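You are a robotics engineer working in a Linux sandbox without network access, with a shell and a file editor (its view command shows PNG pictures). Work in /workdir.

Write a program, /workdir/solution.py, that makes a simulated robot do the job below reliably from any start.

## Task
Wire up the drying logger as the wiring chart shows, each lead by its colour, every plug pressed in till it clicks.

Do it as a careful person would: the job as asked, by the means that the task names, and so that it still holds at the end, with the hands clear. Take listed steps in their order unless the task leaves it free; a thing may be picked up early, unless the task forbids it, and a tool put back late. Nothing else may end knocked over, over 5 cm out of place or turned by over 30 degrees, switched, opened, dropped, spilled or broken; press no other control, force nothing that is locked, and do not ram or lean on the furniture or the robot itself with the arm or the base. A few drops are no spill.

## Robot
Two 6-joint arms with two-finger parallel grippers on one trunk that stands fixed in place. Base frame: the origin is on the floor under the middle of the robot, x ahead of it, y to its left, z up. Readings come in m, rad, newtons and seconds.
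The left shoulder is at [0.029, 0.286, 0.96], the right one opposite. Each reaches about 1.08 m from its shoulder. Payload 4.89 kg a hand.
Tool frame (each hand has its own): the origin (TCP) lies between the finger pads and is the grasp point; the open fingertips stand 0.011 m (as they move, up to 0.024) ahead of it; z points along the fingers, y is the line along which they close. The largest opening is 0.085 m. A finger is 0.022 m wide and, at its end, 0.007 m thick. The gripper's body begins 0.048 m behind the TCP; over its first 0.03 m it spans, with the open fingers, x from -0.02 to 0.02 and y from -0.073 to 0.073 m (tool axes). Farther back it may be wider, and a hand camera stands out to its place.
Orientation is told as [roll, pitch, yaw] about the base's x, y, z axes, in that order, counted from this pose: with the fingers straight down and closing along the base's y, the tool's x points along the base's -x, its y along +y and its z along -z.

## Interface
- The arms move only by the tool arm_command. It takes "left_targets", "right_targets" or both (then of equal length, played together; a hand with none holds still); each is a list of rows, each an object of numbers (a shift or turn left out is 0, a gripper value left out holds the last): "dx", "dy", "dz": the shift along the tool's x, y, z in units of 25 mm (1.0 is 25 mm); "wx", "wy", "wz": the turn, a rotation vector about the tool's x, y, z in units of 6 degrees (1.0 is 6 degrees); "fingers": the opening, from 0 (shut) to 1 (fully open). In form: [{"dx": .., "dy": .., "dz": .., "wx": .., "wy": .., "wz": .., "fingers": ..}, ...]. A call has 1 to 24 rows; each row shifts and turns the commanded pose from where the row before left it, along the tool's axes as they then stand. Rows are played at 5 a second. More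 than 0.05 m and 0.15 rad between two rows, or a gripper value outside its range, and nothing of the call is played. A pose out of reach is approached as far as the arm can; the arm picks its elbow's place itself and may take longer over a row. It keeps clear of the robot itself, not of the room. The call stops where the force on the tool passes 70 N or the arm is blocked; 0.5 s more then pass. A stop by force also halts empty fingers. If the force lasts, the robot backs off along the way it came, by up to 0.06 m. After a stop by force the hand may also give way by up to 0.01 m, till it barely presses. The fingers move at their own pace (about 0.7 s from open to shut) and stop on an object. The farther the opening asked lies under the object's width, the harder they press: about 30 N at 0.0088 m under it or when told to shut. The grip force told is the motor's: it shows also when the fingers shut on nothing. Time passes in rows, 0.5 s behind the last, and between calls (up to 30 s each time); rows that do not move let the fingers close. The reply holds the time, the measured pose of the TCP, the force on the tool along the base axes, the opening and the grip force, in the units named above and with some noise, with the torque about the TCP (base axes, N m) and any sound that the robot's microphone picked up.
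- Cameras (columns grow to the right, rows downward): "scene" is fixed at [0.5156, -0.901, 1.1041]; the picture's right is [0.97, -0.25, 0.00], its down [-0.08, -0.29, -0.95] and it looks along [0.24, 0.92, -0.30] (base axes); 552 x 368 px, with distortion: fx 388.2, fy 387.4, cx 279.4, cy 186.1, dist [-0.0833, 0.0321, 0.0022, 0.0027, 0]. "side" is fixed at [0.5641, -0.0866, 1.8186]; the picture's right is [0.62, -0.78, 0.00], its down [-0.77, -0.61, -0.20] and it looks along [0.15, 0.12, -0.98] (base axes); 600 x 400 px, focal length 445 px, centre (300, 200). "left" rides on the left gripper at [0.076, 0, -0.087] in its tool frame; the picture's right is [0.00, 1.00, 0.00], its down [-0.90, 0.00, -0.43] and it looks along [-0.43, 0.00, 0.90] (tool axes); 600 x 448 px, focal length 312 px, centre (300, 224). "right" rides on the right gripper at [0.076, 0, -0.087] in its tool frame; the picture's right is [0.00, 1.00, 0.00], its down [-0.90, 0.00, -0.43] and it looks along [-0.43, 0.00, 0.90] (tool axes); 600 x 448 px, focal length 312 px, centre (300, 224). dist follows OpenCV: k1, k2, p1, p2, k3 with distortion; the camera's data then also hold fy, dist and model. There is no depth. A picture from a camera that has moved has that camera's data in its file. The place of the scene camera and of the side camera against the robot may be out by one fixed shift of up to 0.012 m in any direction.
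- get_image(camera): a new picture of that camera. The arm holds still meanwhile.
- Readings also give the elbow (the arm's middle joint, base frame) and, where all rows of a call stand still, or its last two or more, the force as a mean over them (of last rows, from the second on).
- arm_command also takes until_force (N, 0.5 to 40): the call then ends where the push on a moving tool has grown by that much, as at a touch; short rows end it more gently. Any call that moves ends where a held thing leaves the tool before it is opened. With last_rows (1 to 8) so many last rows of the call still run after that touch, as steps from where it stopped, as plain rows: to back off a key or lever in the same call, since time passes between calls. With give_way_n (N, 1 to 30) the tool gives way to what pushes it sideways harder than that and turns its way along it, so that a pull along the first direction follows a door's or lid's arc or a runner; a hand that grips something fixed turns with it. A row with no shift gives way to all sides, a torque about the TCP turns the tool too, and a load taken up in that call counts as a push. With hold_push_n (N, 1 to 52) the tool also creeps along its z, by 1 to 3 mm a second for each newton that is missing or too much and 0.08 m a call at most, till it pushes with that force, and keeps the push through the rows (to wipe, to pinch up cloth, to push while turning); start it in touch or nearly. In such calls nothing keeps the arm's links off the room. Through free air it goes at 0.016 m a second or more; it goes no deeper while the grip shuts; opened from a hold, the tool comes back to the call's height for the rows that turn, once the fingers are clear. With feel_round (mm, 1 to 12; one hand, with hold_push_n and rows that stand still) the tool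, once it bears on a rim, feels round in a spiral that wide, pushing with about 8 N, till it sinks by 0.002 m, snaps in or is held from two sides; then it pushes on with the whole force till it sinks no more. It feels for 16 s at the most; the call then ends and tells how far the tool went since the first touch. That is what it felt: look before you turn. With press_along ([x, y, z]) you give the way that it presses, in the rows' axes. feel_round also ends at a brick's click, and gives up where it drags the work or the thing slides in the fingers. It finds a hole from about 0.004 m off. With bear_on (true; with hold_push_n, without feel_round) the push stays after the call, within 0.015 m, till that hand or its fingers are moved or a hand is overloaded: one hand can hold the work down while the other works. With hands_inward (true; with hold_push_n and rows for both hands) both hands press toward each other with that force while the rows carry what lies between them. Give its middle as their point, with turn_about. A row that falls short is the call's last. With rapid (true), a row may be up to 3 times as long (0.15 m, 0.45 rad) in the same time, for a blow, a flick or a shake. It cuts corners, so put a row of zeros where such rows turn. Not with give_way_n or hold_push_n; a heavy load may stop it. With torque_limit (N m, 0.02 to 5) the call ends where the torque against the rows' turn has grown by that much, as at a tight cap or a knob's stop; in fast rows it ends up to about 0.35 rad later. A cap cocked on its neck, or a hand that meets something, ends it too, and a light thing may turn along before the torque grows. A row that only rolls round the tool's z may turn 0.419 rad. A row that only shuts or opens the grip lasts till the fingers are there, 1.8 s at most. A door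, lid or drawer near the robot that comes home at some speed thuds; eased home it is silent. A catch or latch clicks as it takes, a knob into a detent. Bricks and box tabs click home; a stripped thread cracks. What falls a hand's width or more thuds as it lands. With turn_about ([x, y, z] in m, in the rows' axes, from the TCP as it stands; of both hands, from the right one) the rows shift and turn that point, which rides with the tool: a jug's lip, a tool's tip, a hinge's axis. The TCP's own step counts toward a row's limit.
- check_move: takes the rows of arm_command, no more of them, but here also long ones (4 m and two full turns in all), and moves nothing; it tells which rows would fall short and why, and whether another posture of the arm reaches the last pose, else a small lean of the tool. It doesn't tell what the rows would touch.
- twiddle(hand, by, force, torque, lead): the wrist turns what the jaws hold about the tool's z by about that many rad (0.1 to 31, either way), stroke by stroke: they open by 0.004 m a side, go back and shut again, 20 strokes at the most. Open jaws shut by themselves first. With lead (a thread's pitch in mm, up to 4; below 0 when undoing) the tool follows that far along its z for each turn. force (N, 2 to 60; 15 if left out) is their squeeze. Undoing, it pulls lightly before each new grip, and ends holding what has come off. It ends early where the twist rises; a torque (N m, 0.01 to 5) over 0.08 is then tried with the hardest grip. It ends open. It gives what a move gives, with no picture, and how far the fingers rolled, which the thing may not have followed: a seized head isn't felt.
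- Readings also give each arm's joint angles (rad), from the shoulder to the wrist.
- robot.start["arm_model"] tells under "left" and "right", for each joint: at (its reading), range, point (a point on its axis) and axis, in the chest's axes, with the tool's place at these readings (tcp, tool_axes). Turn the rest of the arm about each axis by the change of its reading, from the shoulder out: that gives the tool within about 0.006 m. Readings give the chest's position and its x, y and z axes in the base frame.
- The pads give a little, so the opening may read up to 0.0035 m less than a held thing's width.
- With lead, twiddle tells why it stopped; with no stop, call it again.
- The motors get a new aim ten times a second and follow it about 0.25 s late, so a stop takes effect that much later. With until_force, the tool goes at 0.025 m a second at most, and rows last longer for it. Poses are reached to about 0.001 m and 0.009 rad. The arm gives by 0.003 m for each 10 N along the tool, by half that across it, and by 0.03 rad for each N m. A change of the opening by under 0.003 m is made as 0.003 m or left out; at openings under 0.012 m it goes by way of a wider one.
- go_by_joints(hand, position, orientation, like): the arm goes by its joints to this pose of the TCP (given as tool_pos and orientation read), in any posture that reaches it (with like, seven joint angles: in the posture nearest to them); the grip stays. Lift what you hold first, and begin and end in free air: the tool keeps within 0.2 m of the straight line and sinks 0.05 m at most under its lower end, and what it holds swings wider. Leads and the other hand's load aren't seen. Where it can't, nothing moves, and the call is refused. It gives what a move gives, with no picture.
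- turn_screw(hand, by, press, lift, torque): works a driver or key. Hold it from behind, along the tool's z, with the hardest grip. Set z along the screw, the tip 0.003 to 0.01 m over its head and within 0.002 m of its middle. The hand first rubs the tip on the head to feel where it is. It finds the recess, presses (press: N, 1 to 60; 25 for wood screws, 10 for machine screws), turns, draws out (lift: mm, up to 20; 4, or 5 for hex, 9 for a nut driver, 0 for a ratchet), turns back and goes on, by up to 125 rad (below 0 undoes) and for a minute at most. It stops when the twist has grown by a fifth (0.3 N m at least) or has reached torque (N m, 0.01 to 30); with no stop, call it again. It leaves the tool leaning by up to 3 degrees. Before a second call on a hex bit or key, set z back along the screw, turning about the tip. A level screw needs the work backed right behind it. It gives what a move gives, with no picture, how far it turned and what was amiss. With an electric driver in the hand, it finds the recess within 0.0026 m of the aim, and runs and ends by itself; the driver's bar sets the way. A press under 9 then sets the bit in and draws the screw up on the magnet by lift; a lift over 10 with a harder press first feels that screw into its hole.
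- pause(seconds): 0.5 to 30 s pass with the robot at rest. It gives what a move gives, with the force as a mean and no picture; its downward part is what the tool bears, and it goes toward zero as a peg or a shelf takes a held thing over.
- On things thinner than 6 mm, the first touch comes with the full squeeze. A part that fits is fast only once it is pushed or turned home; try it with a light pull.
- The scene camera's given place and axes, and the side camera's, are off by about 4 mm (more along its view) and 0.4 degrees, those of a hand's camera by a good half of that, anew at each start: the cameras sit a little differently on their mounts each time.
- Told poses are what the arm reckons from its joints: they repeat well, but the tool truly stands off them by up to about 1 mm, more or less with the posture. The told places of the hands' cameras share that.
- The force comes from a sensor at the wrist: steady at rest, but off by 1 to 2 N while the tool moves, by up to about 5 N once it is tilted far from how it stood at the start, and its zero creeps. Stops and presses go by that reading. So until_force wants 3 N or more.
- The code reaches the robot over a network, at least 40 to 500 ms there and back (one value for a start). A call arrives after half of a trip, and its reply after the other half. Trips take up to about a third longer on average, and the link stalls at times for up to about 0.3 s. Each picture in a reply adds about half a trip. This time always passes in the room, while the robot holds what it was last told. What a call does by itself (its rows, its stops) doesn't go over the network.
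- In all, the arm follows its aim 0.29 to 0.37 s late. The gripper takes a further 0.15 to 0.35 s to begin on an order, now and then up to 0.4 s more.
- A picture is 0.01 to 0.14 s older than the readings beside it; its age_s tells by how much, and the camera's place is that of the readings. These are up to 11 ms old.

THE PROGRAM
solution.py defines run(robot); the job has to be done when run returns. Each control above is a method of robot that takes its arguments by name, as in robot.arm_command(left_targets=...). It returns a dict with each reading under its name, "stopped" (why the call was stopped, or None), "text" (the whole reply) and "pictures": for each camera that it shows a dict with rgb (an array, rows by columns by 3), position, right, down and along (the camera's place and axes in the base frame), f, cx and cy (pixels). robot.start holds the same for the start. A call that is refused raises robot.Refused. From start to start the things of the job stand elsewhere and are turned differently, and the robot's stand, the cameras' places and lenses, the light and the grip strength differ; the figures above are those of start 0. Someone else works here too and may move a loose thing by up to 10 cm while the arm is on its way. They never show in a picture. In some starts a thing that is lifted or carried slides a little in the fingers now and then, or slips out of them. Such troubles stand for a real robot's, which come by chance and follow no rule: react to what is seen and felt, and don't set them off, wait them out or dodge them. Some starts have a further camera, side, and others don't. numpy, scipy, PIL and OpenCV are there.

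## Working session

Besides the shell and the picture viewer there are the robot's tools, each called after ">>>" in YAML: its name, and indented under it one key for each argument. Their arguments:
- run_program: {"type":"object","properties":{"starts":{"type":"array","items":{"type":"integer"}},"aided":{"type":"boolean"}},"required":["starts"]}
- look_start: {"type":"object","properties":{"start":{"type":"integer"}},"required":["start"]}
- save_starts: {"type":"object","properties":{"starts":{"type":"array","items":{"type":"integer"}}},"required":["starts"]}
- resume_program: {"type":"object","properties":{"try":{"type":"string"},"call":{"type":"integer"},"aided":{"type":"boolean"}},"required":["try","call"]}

Start 0 reads:
clock: 0.0
left_tool_pos: [0.5334, 0.172, 1.1269]
left_orientation: [0.0, 0.0, 0.0]
left_ft_force: [0.0, 0.0, 0.0]
left_wrist_torque: [0.0, 0.0, 0.0]
left_gripper_width: 0.0853
left_grip_force: 0.1
left_joint angles: [0.229, 0.061, 0.0, 1.55, 1.609, 1.571, 0.23]
left_elbow: [0.0829, 0.4069, 1.384]
right_tool_pos: [0.5102, -0.2332, 1.1077]
right_orientation: [0.0, -0.002, -0.002]
right_ft_force: [0.0, 0.0, 0.0]
right_wrist_torque: [0.0, 0.0, 0.0]
right_gripper_width: 0.0853
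right_grip_force: 0.0
right_joint angles: [0.115, -0.052, 0.0, 1.712, 1.662, 1.571, 0.115]
right_elbow: [0.0369, -0.4161, 1.384]
chest position: [-0.0002, 0.0001, 0.9597]
chest axes: [[1.0, 0.0, 0.0], [0.0, 1.0, 0.0], [0.0, 0.0, 1.0]]
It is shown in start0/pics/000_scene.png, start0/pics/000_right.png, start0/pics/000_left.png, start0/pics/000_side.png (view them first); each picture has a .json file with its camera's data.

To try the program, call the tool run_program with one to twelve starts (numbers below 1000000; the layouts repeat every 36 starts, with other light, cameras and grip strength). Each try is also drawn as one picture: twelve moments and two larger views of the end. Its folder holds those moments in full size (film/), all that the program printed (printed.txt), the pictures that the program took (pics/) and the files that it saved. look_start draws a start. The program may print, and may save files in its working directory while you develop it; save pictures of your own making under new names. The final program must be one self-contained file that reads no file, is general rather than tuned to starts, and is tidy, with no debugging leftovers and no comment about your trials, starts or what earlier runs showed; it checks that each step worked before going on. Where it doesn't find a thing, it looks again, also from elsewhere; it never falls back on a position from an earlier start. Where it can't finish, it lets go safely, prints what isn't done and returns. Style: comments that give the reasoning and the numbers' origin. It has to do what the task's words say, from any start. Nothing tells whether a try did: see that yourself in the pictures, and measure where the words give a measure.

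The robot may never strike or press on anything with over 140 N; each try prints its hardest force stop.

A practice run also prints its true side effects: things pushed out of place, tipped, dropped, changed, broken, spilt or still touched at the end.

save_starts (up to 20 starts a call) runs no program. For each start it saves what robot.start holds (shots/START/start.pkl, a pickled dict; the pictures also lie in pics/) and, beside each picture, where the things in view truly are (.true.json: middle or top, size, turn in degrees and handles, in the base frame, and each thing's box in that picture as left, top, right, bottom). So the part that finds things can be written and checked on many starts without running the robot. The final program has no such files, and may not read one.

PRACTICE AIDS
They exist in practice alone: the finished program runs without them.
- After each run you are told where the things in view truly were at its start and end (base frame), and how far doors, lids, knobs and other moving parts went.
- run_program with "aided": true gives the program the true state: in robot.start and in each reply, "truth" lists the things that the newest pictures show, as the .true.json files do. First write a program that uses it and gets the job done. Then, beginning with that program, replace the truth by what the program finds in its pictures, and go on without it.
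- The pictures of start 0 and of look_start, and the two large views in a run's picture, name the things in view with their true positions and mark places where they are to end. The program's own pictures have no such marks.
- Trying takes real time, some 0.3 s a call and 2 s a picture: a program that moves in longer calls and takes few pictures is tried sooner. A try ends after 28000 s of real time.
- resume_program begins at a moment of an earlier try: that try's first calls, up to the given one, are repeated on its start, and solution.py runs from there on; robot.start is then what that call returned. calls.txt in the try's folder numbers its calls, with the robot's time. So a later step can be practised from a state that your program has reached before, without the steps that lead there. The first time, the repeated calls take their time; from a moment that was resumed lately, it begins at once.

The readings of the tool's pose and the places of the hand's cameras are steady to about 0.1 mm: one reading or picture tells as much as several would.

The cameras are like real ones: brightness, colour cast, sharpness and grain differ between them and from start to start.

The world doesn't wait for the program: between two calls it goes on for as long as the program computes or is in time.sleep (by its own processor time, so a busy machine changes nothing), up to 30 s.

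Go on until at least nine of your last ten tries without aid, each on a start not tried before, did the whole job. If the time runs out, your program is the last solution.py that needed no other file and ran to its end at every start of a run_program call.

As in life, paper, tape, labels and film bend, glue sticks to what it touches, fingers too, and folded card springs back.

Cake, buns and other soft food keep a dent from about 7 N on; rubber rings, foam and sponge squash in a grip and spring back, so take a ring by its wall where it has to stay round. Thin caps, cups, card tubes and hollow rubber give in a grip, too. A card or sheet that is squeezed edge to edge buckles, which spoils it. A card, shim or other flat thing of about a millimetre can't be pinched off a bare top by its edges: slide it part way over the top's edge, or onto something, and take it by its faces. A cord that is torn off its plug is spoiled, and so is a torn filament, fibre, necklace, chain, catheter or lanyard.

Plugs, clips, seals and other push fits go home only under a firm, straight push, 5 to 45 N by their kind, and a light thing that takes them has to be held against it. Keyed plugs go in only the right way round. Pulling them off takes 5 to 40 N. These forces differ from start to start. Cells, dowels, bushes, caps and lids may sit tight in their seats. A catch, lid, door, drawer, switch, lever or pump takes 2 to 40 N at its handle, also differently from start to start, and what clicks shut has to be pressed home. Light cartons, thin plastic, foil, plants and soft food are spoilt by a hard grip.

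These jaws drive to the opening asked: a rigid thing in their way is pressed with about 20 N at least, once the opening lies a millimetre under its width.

```bash
cd /workdir; ls -laR . | head -50; for f in start0/pics/*.json; do echo $f; cat $f; echo; done; nproc; free -g; python3 -c "import cv2, scipy, numpy; print(cv2.__version__, scipy.__version__, numpy.__version__)"
```

```text
.:
total 16
drwxr-xr-x  4 agent agent 4096 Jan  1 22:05 .
drwxr-xr-x 22 root  root  4096 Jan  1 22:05 ..
drwxr-xr-x  2 agent agent 4096 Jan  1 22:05 pics
drwxr-xr-x  3 agent agent 4096 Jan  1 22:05 start0

./pics:
total 8
drwxr-xr-x 2 agent agent 4096 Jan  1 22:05 .
drwxr-xr-x 4 agent agent 4096 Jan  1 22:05 ..

./start0:
total 12
drwxr-xr-x 3 agent agent 4096 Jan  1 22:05 .
drwxr-xr-x 4 agent agent 4096 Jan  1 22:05 ..
drwxr-xr-x 2 agent agent 4096 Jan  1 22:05 pics

./start0/pics:
total 1460
drwxr-xr-x 2 agent agent   4096 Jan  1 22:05 .
drwxr-xr-x 3 agent agent   4096 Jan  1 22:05 ..
-rw-r--r-- 1 agent agent    195 Jan  1  1970 000_left.json
-rw-r--r-- 1 agent agent 334404 Jan  1  1970 000_left.png
-rw-r--r-- 1 agent agent    196 Jan  1  1970 000_right.json
-rw-r--r-- 1 agent agent 396602 Jan  1  1970 000_right.png
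-rw-r--r-- 1 agent agent    276 Jan  1  1970 000_scene.json
-rw-r--r-- 1 agent agent 344657 Jan  1  1970 000_scene.png
-rw-r--r-- 1 agent agent    199 Jan  1  1970 000_side.json
-rw-r--r-- 1 agent agent 388622 Jan  1  1970 000_side.png
start0/pics/000_left.json
{"position": [0.4581, 0.1725, 1.2137], "right": [0.0003, 1.0, 0.0004], "down": [0.9025, -0.0005, 0.4307], "along": [0.4307, 0.0002, -0.9025], "f": 311.5, "cx": 300.0, "cy": 224.0, "age_s": 0.097}
start0/pics/000_right.json
{"position": [0.4335, -0.2318, 1.1948], "right": [0.0023, 1.0, 0.001], "down": [0.9018, -0.0026, 0.4322], "along": [0.4322, -0.0001, -0.9018], "f": 311.5, "cx": 300.0, "cy": 224.0, "age_s": 0.098}
start0/pics/000_scene.json
{"position": [0.5156, -0.901, 1.1041], "right": [0.9674, -0.2531, 0.0], "down": [-0.0768, -0.2937, -0.9528], "along": [0.2411, 0.9218, -0.3035], "f": 388.2, "cx": 279.4, "cy": 186.1, "fy": 387.4, "dist": [-0.0833, 0.0321, 0.0022, 0.0027, 0], "model": "radial", "age_s": 0.118}
start0/pics/000_side.json
{"position": [0.5641, -0.0866, 1.8186], "right": [0.6244, -0.7811, 0.0], "down": [-0.7658, -0.6121, -0.1974], "along": [0.1542, 0.1233, -0.9803], "f": 445.3, "cx": 300.0, "cy": 200.0, "age_s": 0.106}
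2
               total        used        free      shared  buff/cache   available
Mem:               3           0           3           0           0           3
Swap:              0           0           0
4.12.0 1.16.1 2.3.5
```

View /workdir/start0/pics/000_scene.png

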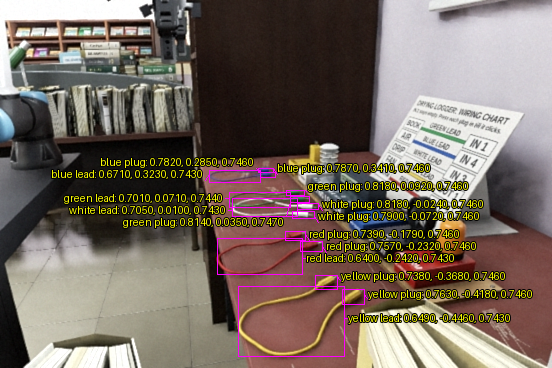

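View /workdir/start0/pics/000_right.png

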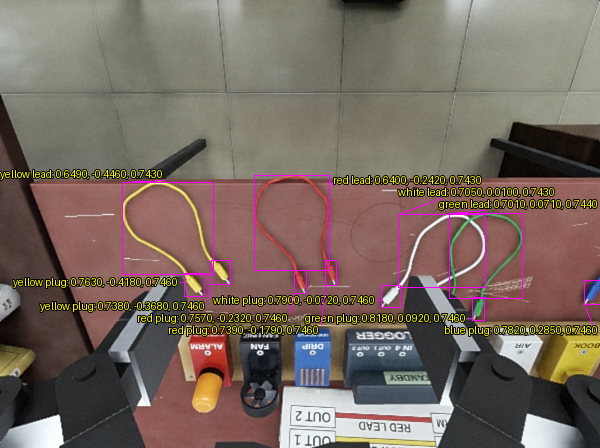

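View /workdir/start0/pics/000_left.png

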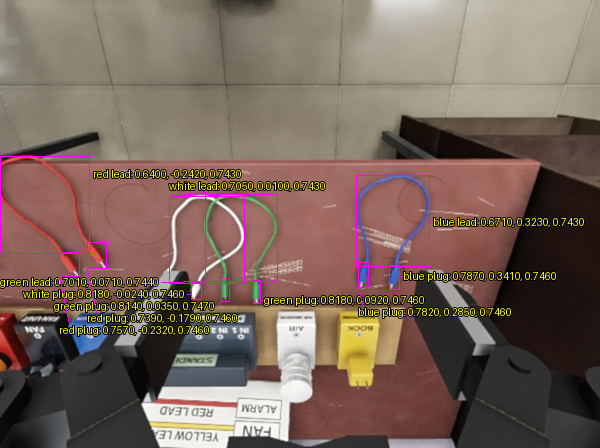

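View /workdir/start0/pics/000_side.png

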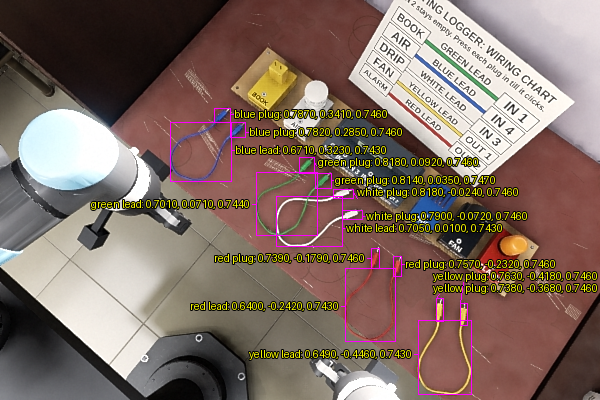

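>>> save_starts:
  starts: [0,1,2,3,4,5,6,7,8,9,10,11,12,13,14,15,16,17,18,19]

```text
shots/0: start.pkl, pics/000_scene.true.json, pics/000_right.true.json, pics/000_left.true.json, pics/000_side.true.json
shots/1: start.pkl, pics/000_scene.true.json, pics/000_right.true.json, pics/000_left.true.json, pics/000_side.true.json
shots/2: start.pkl, pics/000_scene.true.json, pics/000_right.true.json, pics/000_left.true.json, pics/000_side.true.json
shots/3: start.pkl, pics/000_scene.true.json, pics/000_right.true.json, pics/000_left.true.json, pics/000_side.true.json
shots/4: start.pkl, pics/000_scene.true.json, pics/000_right.true.json, pics/000_left.true.json, pics/000_side.true.json
shots/5: start.pkl, pics/000_scene.true.json, pics/000_right.true.json, pics/000_left.true.json, pics/000_side.true.json
shots/6: start.pkl, pics/000_scene.true.json, pics/000_right.true.json, pics/000_left.true.json, pics/000_side.true.json
shots/7: start.pkl, pics/000_scene.true.json, pics/000_right.true.json, pics/000_left.true.json, pics/000_side.true.json
shots/8: start.pkl, pics/000_scene.true.json, pics/000_right.true.json, pics/000_left.true.json, pics/000_side.true.json
shots/9: start.pkl, pics/000_scene.true.json, pics/000_right.true.json, pics/000_left.true.json, pics/000_side.true.json
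shots/10: start.pkl, pics/000_scene.true.json, pics/000_right.true.json, pics/000_left.true.json, pics/000_side.true.json
shots/11: start.pkl, pics/000_scene.true.json, pics/000_right.true.json, pics/000_left.true.json, pics/000_side.true.json
shots/12: start.pkl, pics/000_scene.true.json, pics/000_right.true.json, pics/000_left.true.json, pics/000_side.true.json
shots/13: start.pkl, pics/000_scene.true.json, pics/000_right.true.json, pics/000_left.true.json, pics/000_side.true.json
shots/14: start.pkl, pics/000_scene.true.json, pics/000_right.true.json, pics/000_left.true.json, pics/000_side.true.json
shots/15: start.pkl, pics/000_scene.true.json, pics/000_right.true.json, pics/000_left.true.json, pics/000_side.true.json
shots/16: start.pkl, pics/000_scene.true.json, pics/000_right.true.json, pics/000_left.true.json, pics/000_side.true.json
shots/17: start.pkl, pics/000_scene.true.json, pics/000_right.true.json, pics/000_left.true.json, pics/000_side.true.json
shots/18: start.pkl, pics/000_scene.true.json, pics/000_right.true.json, pics/000_left.true.json, pics/000_side.true.json
shots/19: start.pkl, pics/000_scene.true.json, pics/000_right.true.json, pics/000_left.true.json, pics/000_side.true.json
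```

>>> save_starts:
  starts: [20,21,22,23,24,25,26,27,28,29,30,31,32,33,34,35]

```text
shots/20: start.pkl, pics/000_scene.true.json, pics/000_right.true.json, pics/000_left.true.json, pics/000_side.true.json
shots/21: start.pkl, pics/000_scene.true.json, pics/000_right.true.json, pics/000_left.true.json, pics/000_side.true.json
shots/22: start.pkl, pics/000_scene.true.json, pics/000_right.true.json, pics/000_left.true.json, pics/000_side.true.json
shots/23: start.pkl, pics/000_scene.true.json, pics/000_right.true.json, pics/000_left.true.json, pics/000_side.true.json
shots/24: start.pkl, pics/000_scene.true.json, pics/000_right.true.json, pics/000_left.true.json, pics/000_side.true.json
shots/25: start.pkl, pics/000_scene.true.json, pics/000_right.true.json, pics/000_left.true.json, pics/000_side.true.json
shots/26: start.pkl, pics/000_scene.true.json, pics/000_right.true.json, pics/000_left.true.json, pics/000_side.true.json
shots/27: start.pkl, pics/000_scene.true.json, pics/000_right.true.json, pics/000_left.true.json, pics/000_side.true.json
shots/28: start.pkl, pics/000_scene.true.json, pics/000_right.true.json, pics/000_left.true.json, pics/000_side.true.json
shots/29: start.pkl, pics/000_scene.true.json, pics/000_right.true.json, pics/000_left.true.json, pics/000_side.true.json
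shots/30: start.pkl, pics/000_scene.true.json, pics/000_right.true.json, pics/000_left.true.json, pics/000_side.true.json
shots/31: start.pkl, pics/000_scene.true.json, pics/000_right.true.json, pics/000_left.true.json, pics/000_side.true.json
shots/32: start.pkl, pics/000_scene.true.json, pics/000_right.true.json, pics/000_left.true.json, pics/000_side.true.json
shots/33: start.pkl, pics/000_scene.true.json, pics/000_right.true.json, pics/000_left.true.json, pics/000_side.true.json
shots/34: start.pkl, pics/000_scene.true.json, pics/000_right.true.json, pics/000_left.true.json, pics/000_side.true.json
shots/35: start.pkl, pics/000_scene.true.json, pics/000_right.true.json, pics/000_left.true.json, pics/000_side.true.json
```

```bash
cd /workdir; ls shots/0 shots/0/pics; cat shots/0/pics/000_side.true.json; echo; python3 -c "
import pickle
d=pickle.load(open('shots/0/start.pkl','rb'))
for k,v in d.items():
    if k=='pictures':
        for c,p in v.items(): print(c,{a:(b if a!='rgb' else b.shape) for a,b in p.items()})
    else: print(k,':',v)
"; pip list 2>/dev/null; fc-list | head -20
```

```text
shots/0:
pics
start.pkl

shots/0/pics:
000_left.json
000_left.png
000_left.true.json
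000_right.json
000_right.png
000_right.true.json
000_scene.json
000_scene.png
000_scene.true.json
000_side.json
000_side.png
000_side.true.json
{"time_s": 0.0, "things": [{"name": "green lead", "centre": [0.701, 0.071, 0.744], "corners": [[0.672, 0.129, 0.742], [0.635, 0.045, 0.745], [0.79, 0.037, 0.747], [0.794, 0.093, 0.746]], "top_z": 0.747, "box": [256, 172, 317, 235]}, {"name": "green plug", "centre": [0.818, 0.092, 0.746], "size": [0.013, 0.013, 0.052], "yaw": -93.0, "tilt": 90, "foot_top_z": [0.74, 0.753], "box": [299, 157, 314, 173]}, {"name": "green plug", "centre": [0.814, 0.035, 0.747], "size": [0.013, 0.013, 0.052], "yaw": -95.0, "tilt": 88, "foot_top_z": [0.739, 0.754], "box": [315, 173, 331, 188]}, {"name": "blue lead", "centre": [0.671, 0.323, 0.743], "corners": [[0.763, 0.343, 0.746], [0.609, 0.355, 0.742], [0.632, 0.27, 0.742], [0.758, 0.287, 0.746]], "top_z": 0.746, "box": [170, 122, 231, 181]}, {"name": "blue plug", "centre": [0.787, 0.341, 0.746], "size": [0.013, 0.013, 0.052], "yaw": -95.0, "tilt": 90, "foot_top_z": [0.74, 0.753], "box": [214, 108, 230, 122]}, {"name": "blue plug", "centre": [0.782, 0.285, 0.746], "size": [0.013, 0.013, 0.052], "yaw": -95.0, "tilt": 90, "foot_top_z": [0.74, 0.753], "box": [230, 122, 245, 137]}, {"name": "white lead", "centre": [0.705, 0.01, 0.743], "corners": [[0.704, 0.075, 0.742], [0.634, 0.015, 0.742], [0.769, -0.06, 0.746], [0.797, -0.011, 0.746]], "top_z": 0.746, "box": [276, 196, 342, 246]}, {"name": "white plug", "centre": [0.818, -0.024, 0.746], "size": [0.013, 0.013, 0.052], "yaw": -120.0, "tilt": 90, "foot_top_z": [0.74, 0.753], "box": [333, 189, 353, 198]}, {"name": "white plug", "centre": [0.79, -0.072, 0.746], "size": [0.013, 0.013, 0.052], "yaw": -120.0, "tilt": 90, "foot_top_z": [0.74, 0.753], "box": [342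, 210, 362, 219]}, {"name": "yellow lead", "centre": [0.649, -0.446, 0.743], "corners": [[0.716, -0.379, 0.746], [0.579, -0.438, 0.742], [0.621, -0.509, 0.742], [0.742, -0.429, 0.746]], "top_z": 0.746, "box": [418, 320, 471, 394]}, {"name": "yellow plug", "centre": [0.738, -0.368, 0.746], "size": [0.013, 0.013, 0.052], "yaw": -62.0, "tilt": 90, "foot_top_z": [0.74, 0.753], "box": [436, 298, 443, 321]}, {"name": "yellow plug", "centre": [0.763, -0.418, 0.746], "size": [0.013, 0.013, 0.052], "yaw": -62.0, "tilt": 90, "foot_top_z": [0.74, 0.753], "box": [460, 303, 467, 325]}, {"name": "red lead", "centre": [0.64, -0.242, 0.743], "corners": [[0.717, -0.187, 0.746], [0.573, -0.224, 0.742], [0.599, -0.296, 0.742], [0.734, -0.24, 0.746]], "top_z": 0.746, "box": [345, 268, 395, 341]}, {"name": "red plug", "centre": [0.739, -0.179, 0.746], "size": [0.013, 0.013, 0.052], "yaw": -71.0, "tilt": 90, "foot_top_z": [0.74, 0.753], "box": [371, 248, 379, 268]}, {"name": "red plug", "centre": [0.757, -0.232, 0.746], "size": [0.013, 0.013, 0.052], "yaw": -71.0, "tilt": 90, "foot_top_z": [0.74, 0.753], "box": [393, 256, 401, 276]}]}
stopped : None
text : clock: 0.0
left_tool_pos: [0.5334, 0.172, 1.1269]
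left_orientation: [0.0, 0.0, 0.0]
left_ft_force: [0.0, 0.0, 0.0]
left_wrist_torque: [0.0, 0.0, 0.0]
left_gripper_width: 0.0853
left_grip_force: 0.1
left_joint angles: [0.229, 0.061, 0.0, 1.55, 1.609, 1.571, 0.23]
left_elbow: [0.0829, 0.4069, 1.384]
right_tool_pos: [0.5102, -0.2332, 1.1077]
right_orientation: [0.0, -0.002, -0.002]
right_ft_force: [0.0, 0.0, 0.0]
right_wrist_torque: [0.0, 0.0, 0.0]
right_gripper_width: 0.0853
right_grip_force: 0.0
right_joint angles: [0.115, -0.052, 0.0, 1.712, 1.662, 1.571, 0.115]
right_elbow: [0.0369, -0.4161, 1.384]
chest position: [-0.0002, 0.0001, 0.9597]
chest axes: [[1.0, 0.0, 0.0], [0.0, 1.0, 0.0], [0.0, 0.0, 1.0]]
clock : 0.0
left_tool_pos : [0.5334, 0.172, 1.1269]
left_orientation : [0.0, 0.0, 0.0]
left_ft_force : [0.0, 0.0, 0.0]
left_wrist_torque : [0.0, 0.0, 0.0]
left_gripper_width : 0.0853
left_grip_force : 0.1
left_joint angles : [0.229, 0.061, 0.0, 1.55, 1.609, 1.571, 0.23]
left_elbow : [0.0829, 0.4069, 1.384]
right_tool_pos : [0.5102, -0.2332, 1.1077]
right_orientation : [0.0, -0.002, -0.002]
right_ft_force : [0.0, 0.0, 0.0]
right_wrist_torque : [0.0, 0.0, 0.0]
right_gripper_width : 0.0853
right_grip_force : 0.0
right_joint angles : [0.115, -0.052, 0.0, 1.712, 1.662, 1.571, 0.115]
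right_elbow : [0.0369, -0.4161, 1.384]
chest position : [-0.0002, 0.0001, 0.9597]
chest axes : [[1.0, 0.0, 0.0], [0.0, 1.0, 0.0], [0.0, 0.0, 1.0]]
scene {'position': array([ 0.5156, -0.901 ,  1.1041]), 'right': array([ 0.9674, -0.2531,  0.    ]), 'down': array([-0.0768, -0.2937, -0.9528]), 'along': array([ 0.2411,  0.9218, -0.3035]), 'f': 388.2, 'cx': 279.4, 'cy': 186.1, 'fy': 387.4, 'dist': array([-0.0833,  0.0321,  0.0022,  0.0027,  0.    ]), 'model': 'radial', 'age_s': 0.118, 'rgb': (368, 552, 3)}
right {'position': array([ 0.4335, -0.2318,  1.1948]), 'right': array([0.0023, 1.    , 0.001 ]), 'down': array([ 0.9018, -0.0026,  0.4322]), 'along': array([ 4.322e-01, -1.000e-04, -9.018e-01]), 'f': 311.5, 'cx': 300.0, 'cy': 224.0, 'age_s': 0.098, 'rgb': (448, 600, 3)}
left {'position': array([0.4581, 0.1725, 1.2137]), 'right': array([3.e-04, 1.e+00, 4.e-04]), 'down': array([ 9.025e-01, -5.000e-04,  4.307e-01]), 'along': array([ 4.307e-01,  2.000e-04, -9.025e-01]), 'f': 311.5, 'cx': 300.0, 'cy': 224.0, 'age_s': 0.097, 'rgb': (448, 600, 3)}
side {'position': array([ 0.5641, -0.0866,  1.8186]), 'right': array([ 0.6244, -0.7811,  0.    ]), 'down': array([-0.7658, -0.6121, -0.1974]), 'along': array([ 0.1542,  0.1233, -0.9803]), 'f': 445.3, 'cx': 300.0, 'cy': 200.0, 'age_s': 0.106, 'rgb': (400, 600, 3)}
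arm_model : {'left': {'at': [0.22916, 0.06056, 0.0, 1.54933, 1.60989, 1.57045, 0.22969], 'range': [[-2.96706, 2.96706], [-1.65806, 1.95477], [0.0, 0.0], [0.03491, 2.86234], [-1.15192, 4.76475], [-2.96706, 2.96706], [-3.05433, 3.05433]], 'point': [[0.06, 0.42, 0.0], [0.0286, 0.2856, 0.0], [0.0286, 0.2856, 0.0], [0.0835, 0.4073, 0.4242], [0.4649, 0.3183, 0.4089], [0.4361, 0.1946, 0.4089], [0.5335, 0.1719, 0.3089]], 'axis': [[0.0, 0.0, -1.0], [0.2272, 0.9738, 0.0], [0.0, 0.0, 0.0], [0.2272, 0.9738, 0.0], [-0.2272, -0.9738, 0.0], [0.9738, -0.2272, 0.0], [0.0001, 0.0004, 1.0]], 'slides': [False, False, False, False, False, False, False], 'tcp': [0.5335, 0.1718, 0.1668], 'tool_axes': [[-1.0, -0.0004, 0.0001], [-0.0004, 1.0, -0.0004], [-0.0001, -0.0004, -1.0]]}, 'right': {'at': [0.11432, -0.05271, 0.0, 1.71217, 1.66103, 1.5701, 0.11606], 'range': [[-2.96706, 2.96706], [-1.65806, 1.95477], [0.0, 0.0], [0.03491, 2.86234], [-1.15192, 4.76475], [-2.96706, 2.96706], [-3.05433, 3.05433]], 'point': [[0.06, -0.42, 0.0], [0.0443, -0.2829, 0.0], [0.0443, -0.2829, 0.0], [0.037, -0.4156, 0.4244], [0.4249, -0.371, 0.3896], [0.4104, -0.2449, 0.3896], [0.5099, -0.2334, 0.2898]], 'axis': [[0.0, 0.0, 1.0], [-0.1141, 0.9935, 0.0], [0.0, 0.0, 0.0], [-0.1141, 0.9935, 0.0], [0.1141, -0.9935, 0.0], [-0.9935, -0.1141, -0.0015], [0.0014, 0.0008, -1.0]], 'slides': [False, False, False, False, False, False, False], 'tcp': [0.5101, -0.2333, 0.1477], 'tool_axes': [[-1.0, 0.0017, -0.0014], [0.0017, 1.0, 0.0008], [0.0014, 0.0008, -1.0]]}}bash: fc-list: command not found
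```

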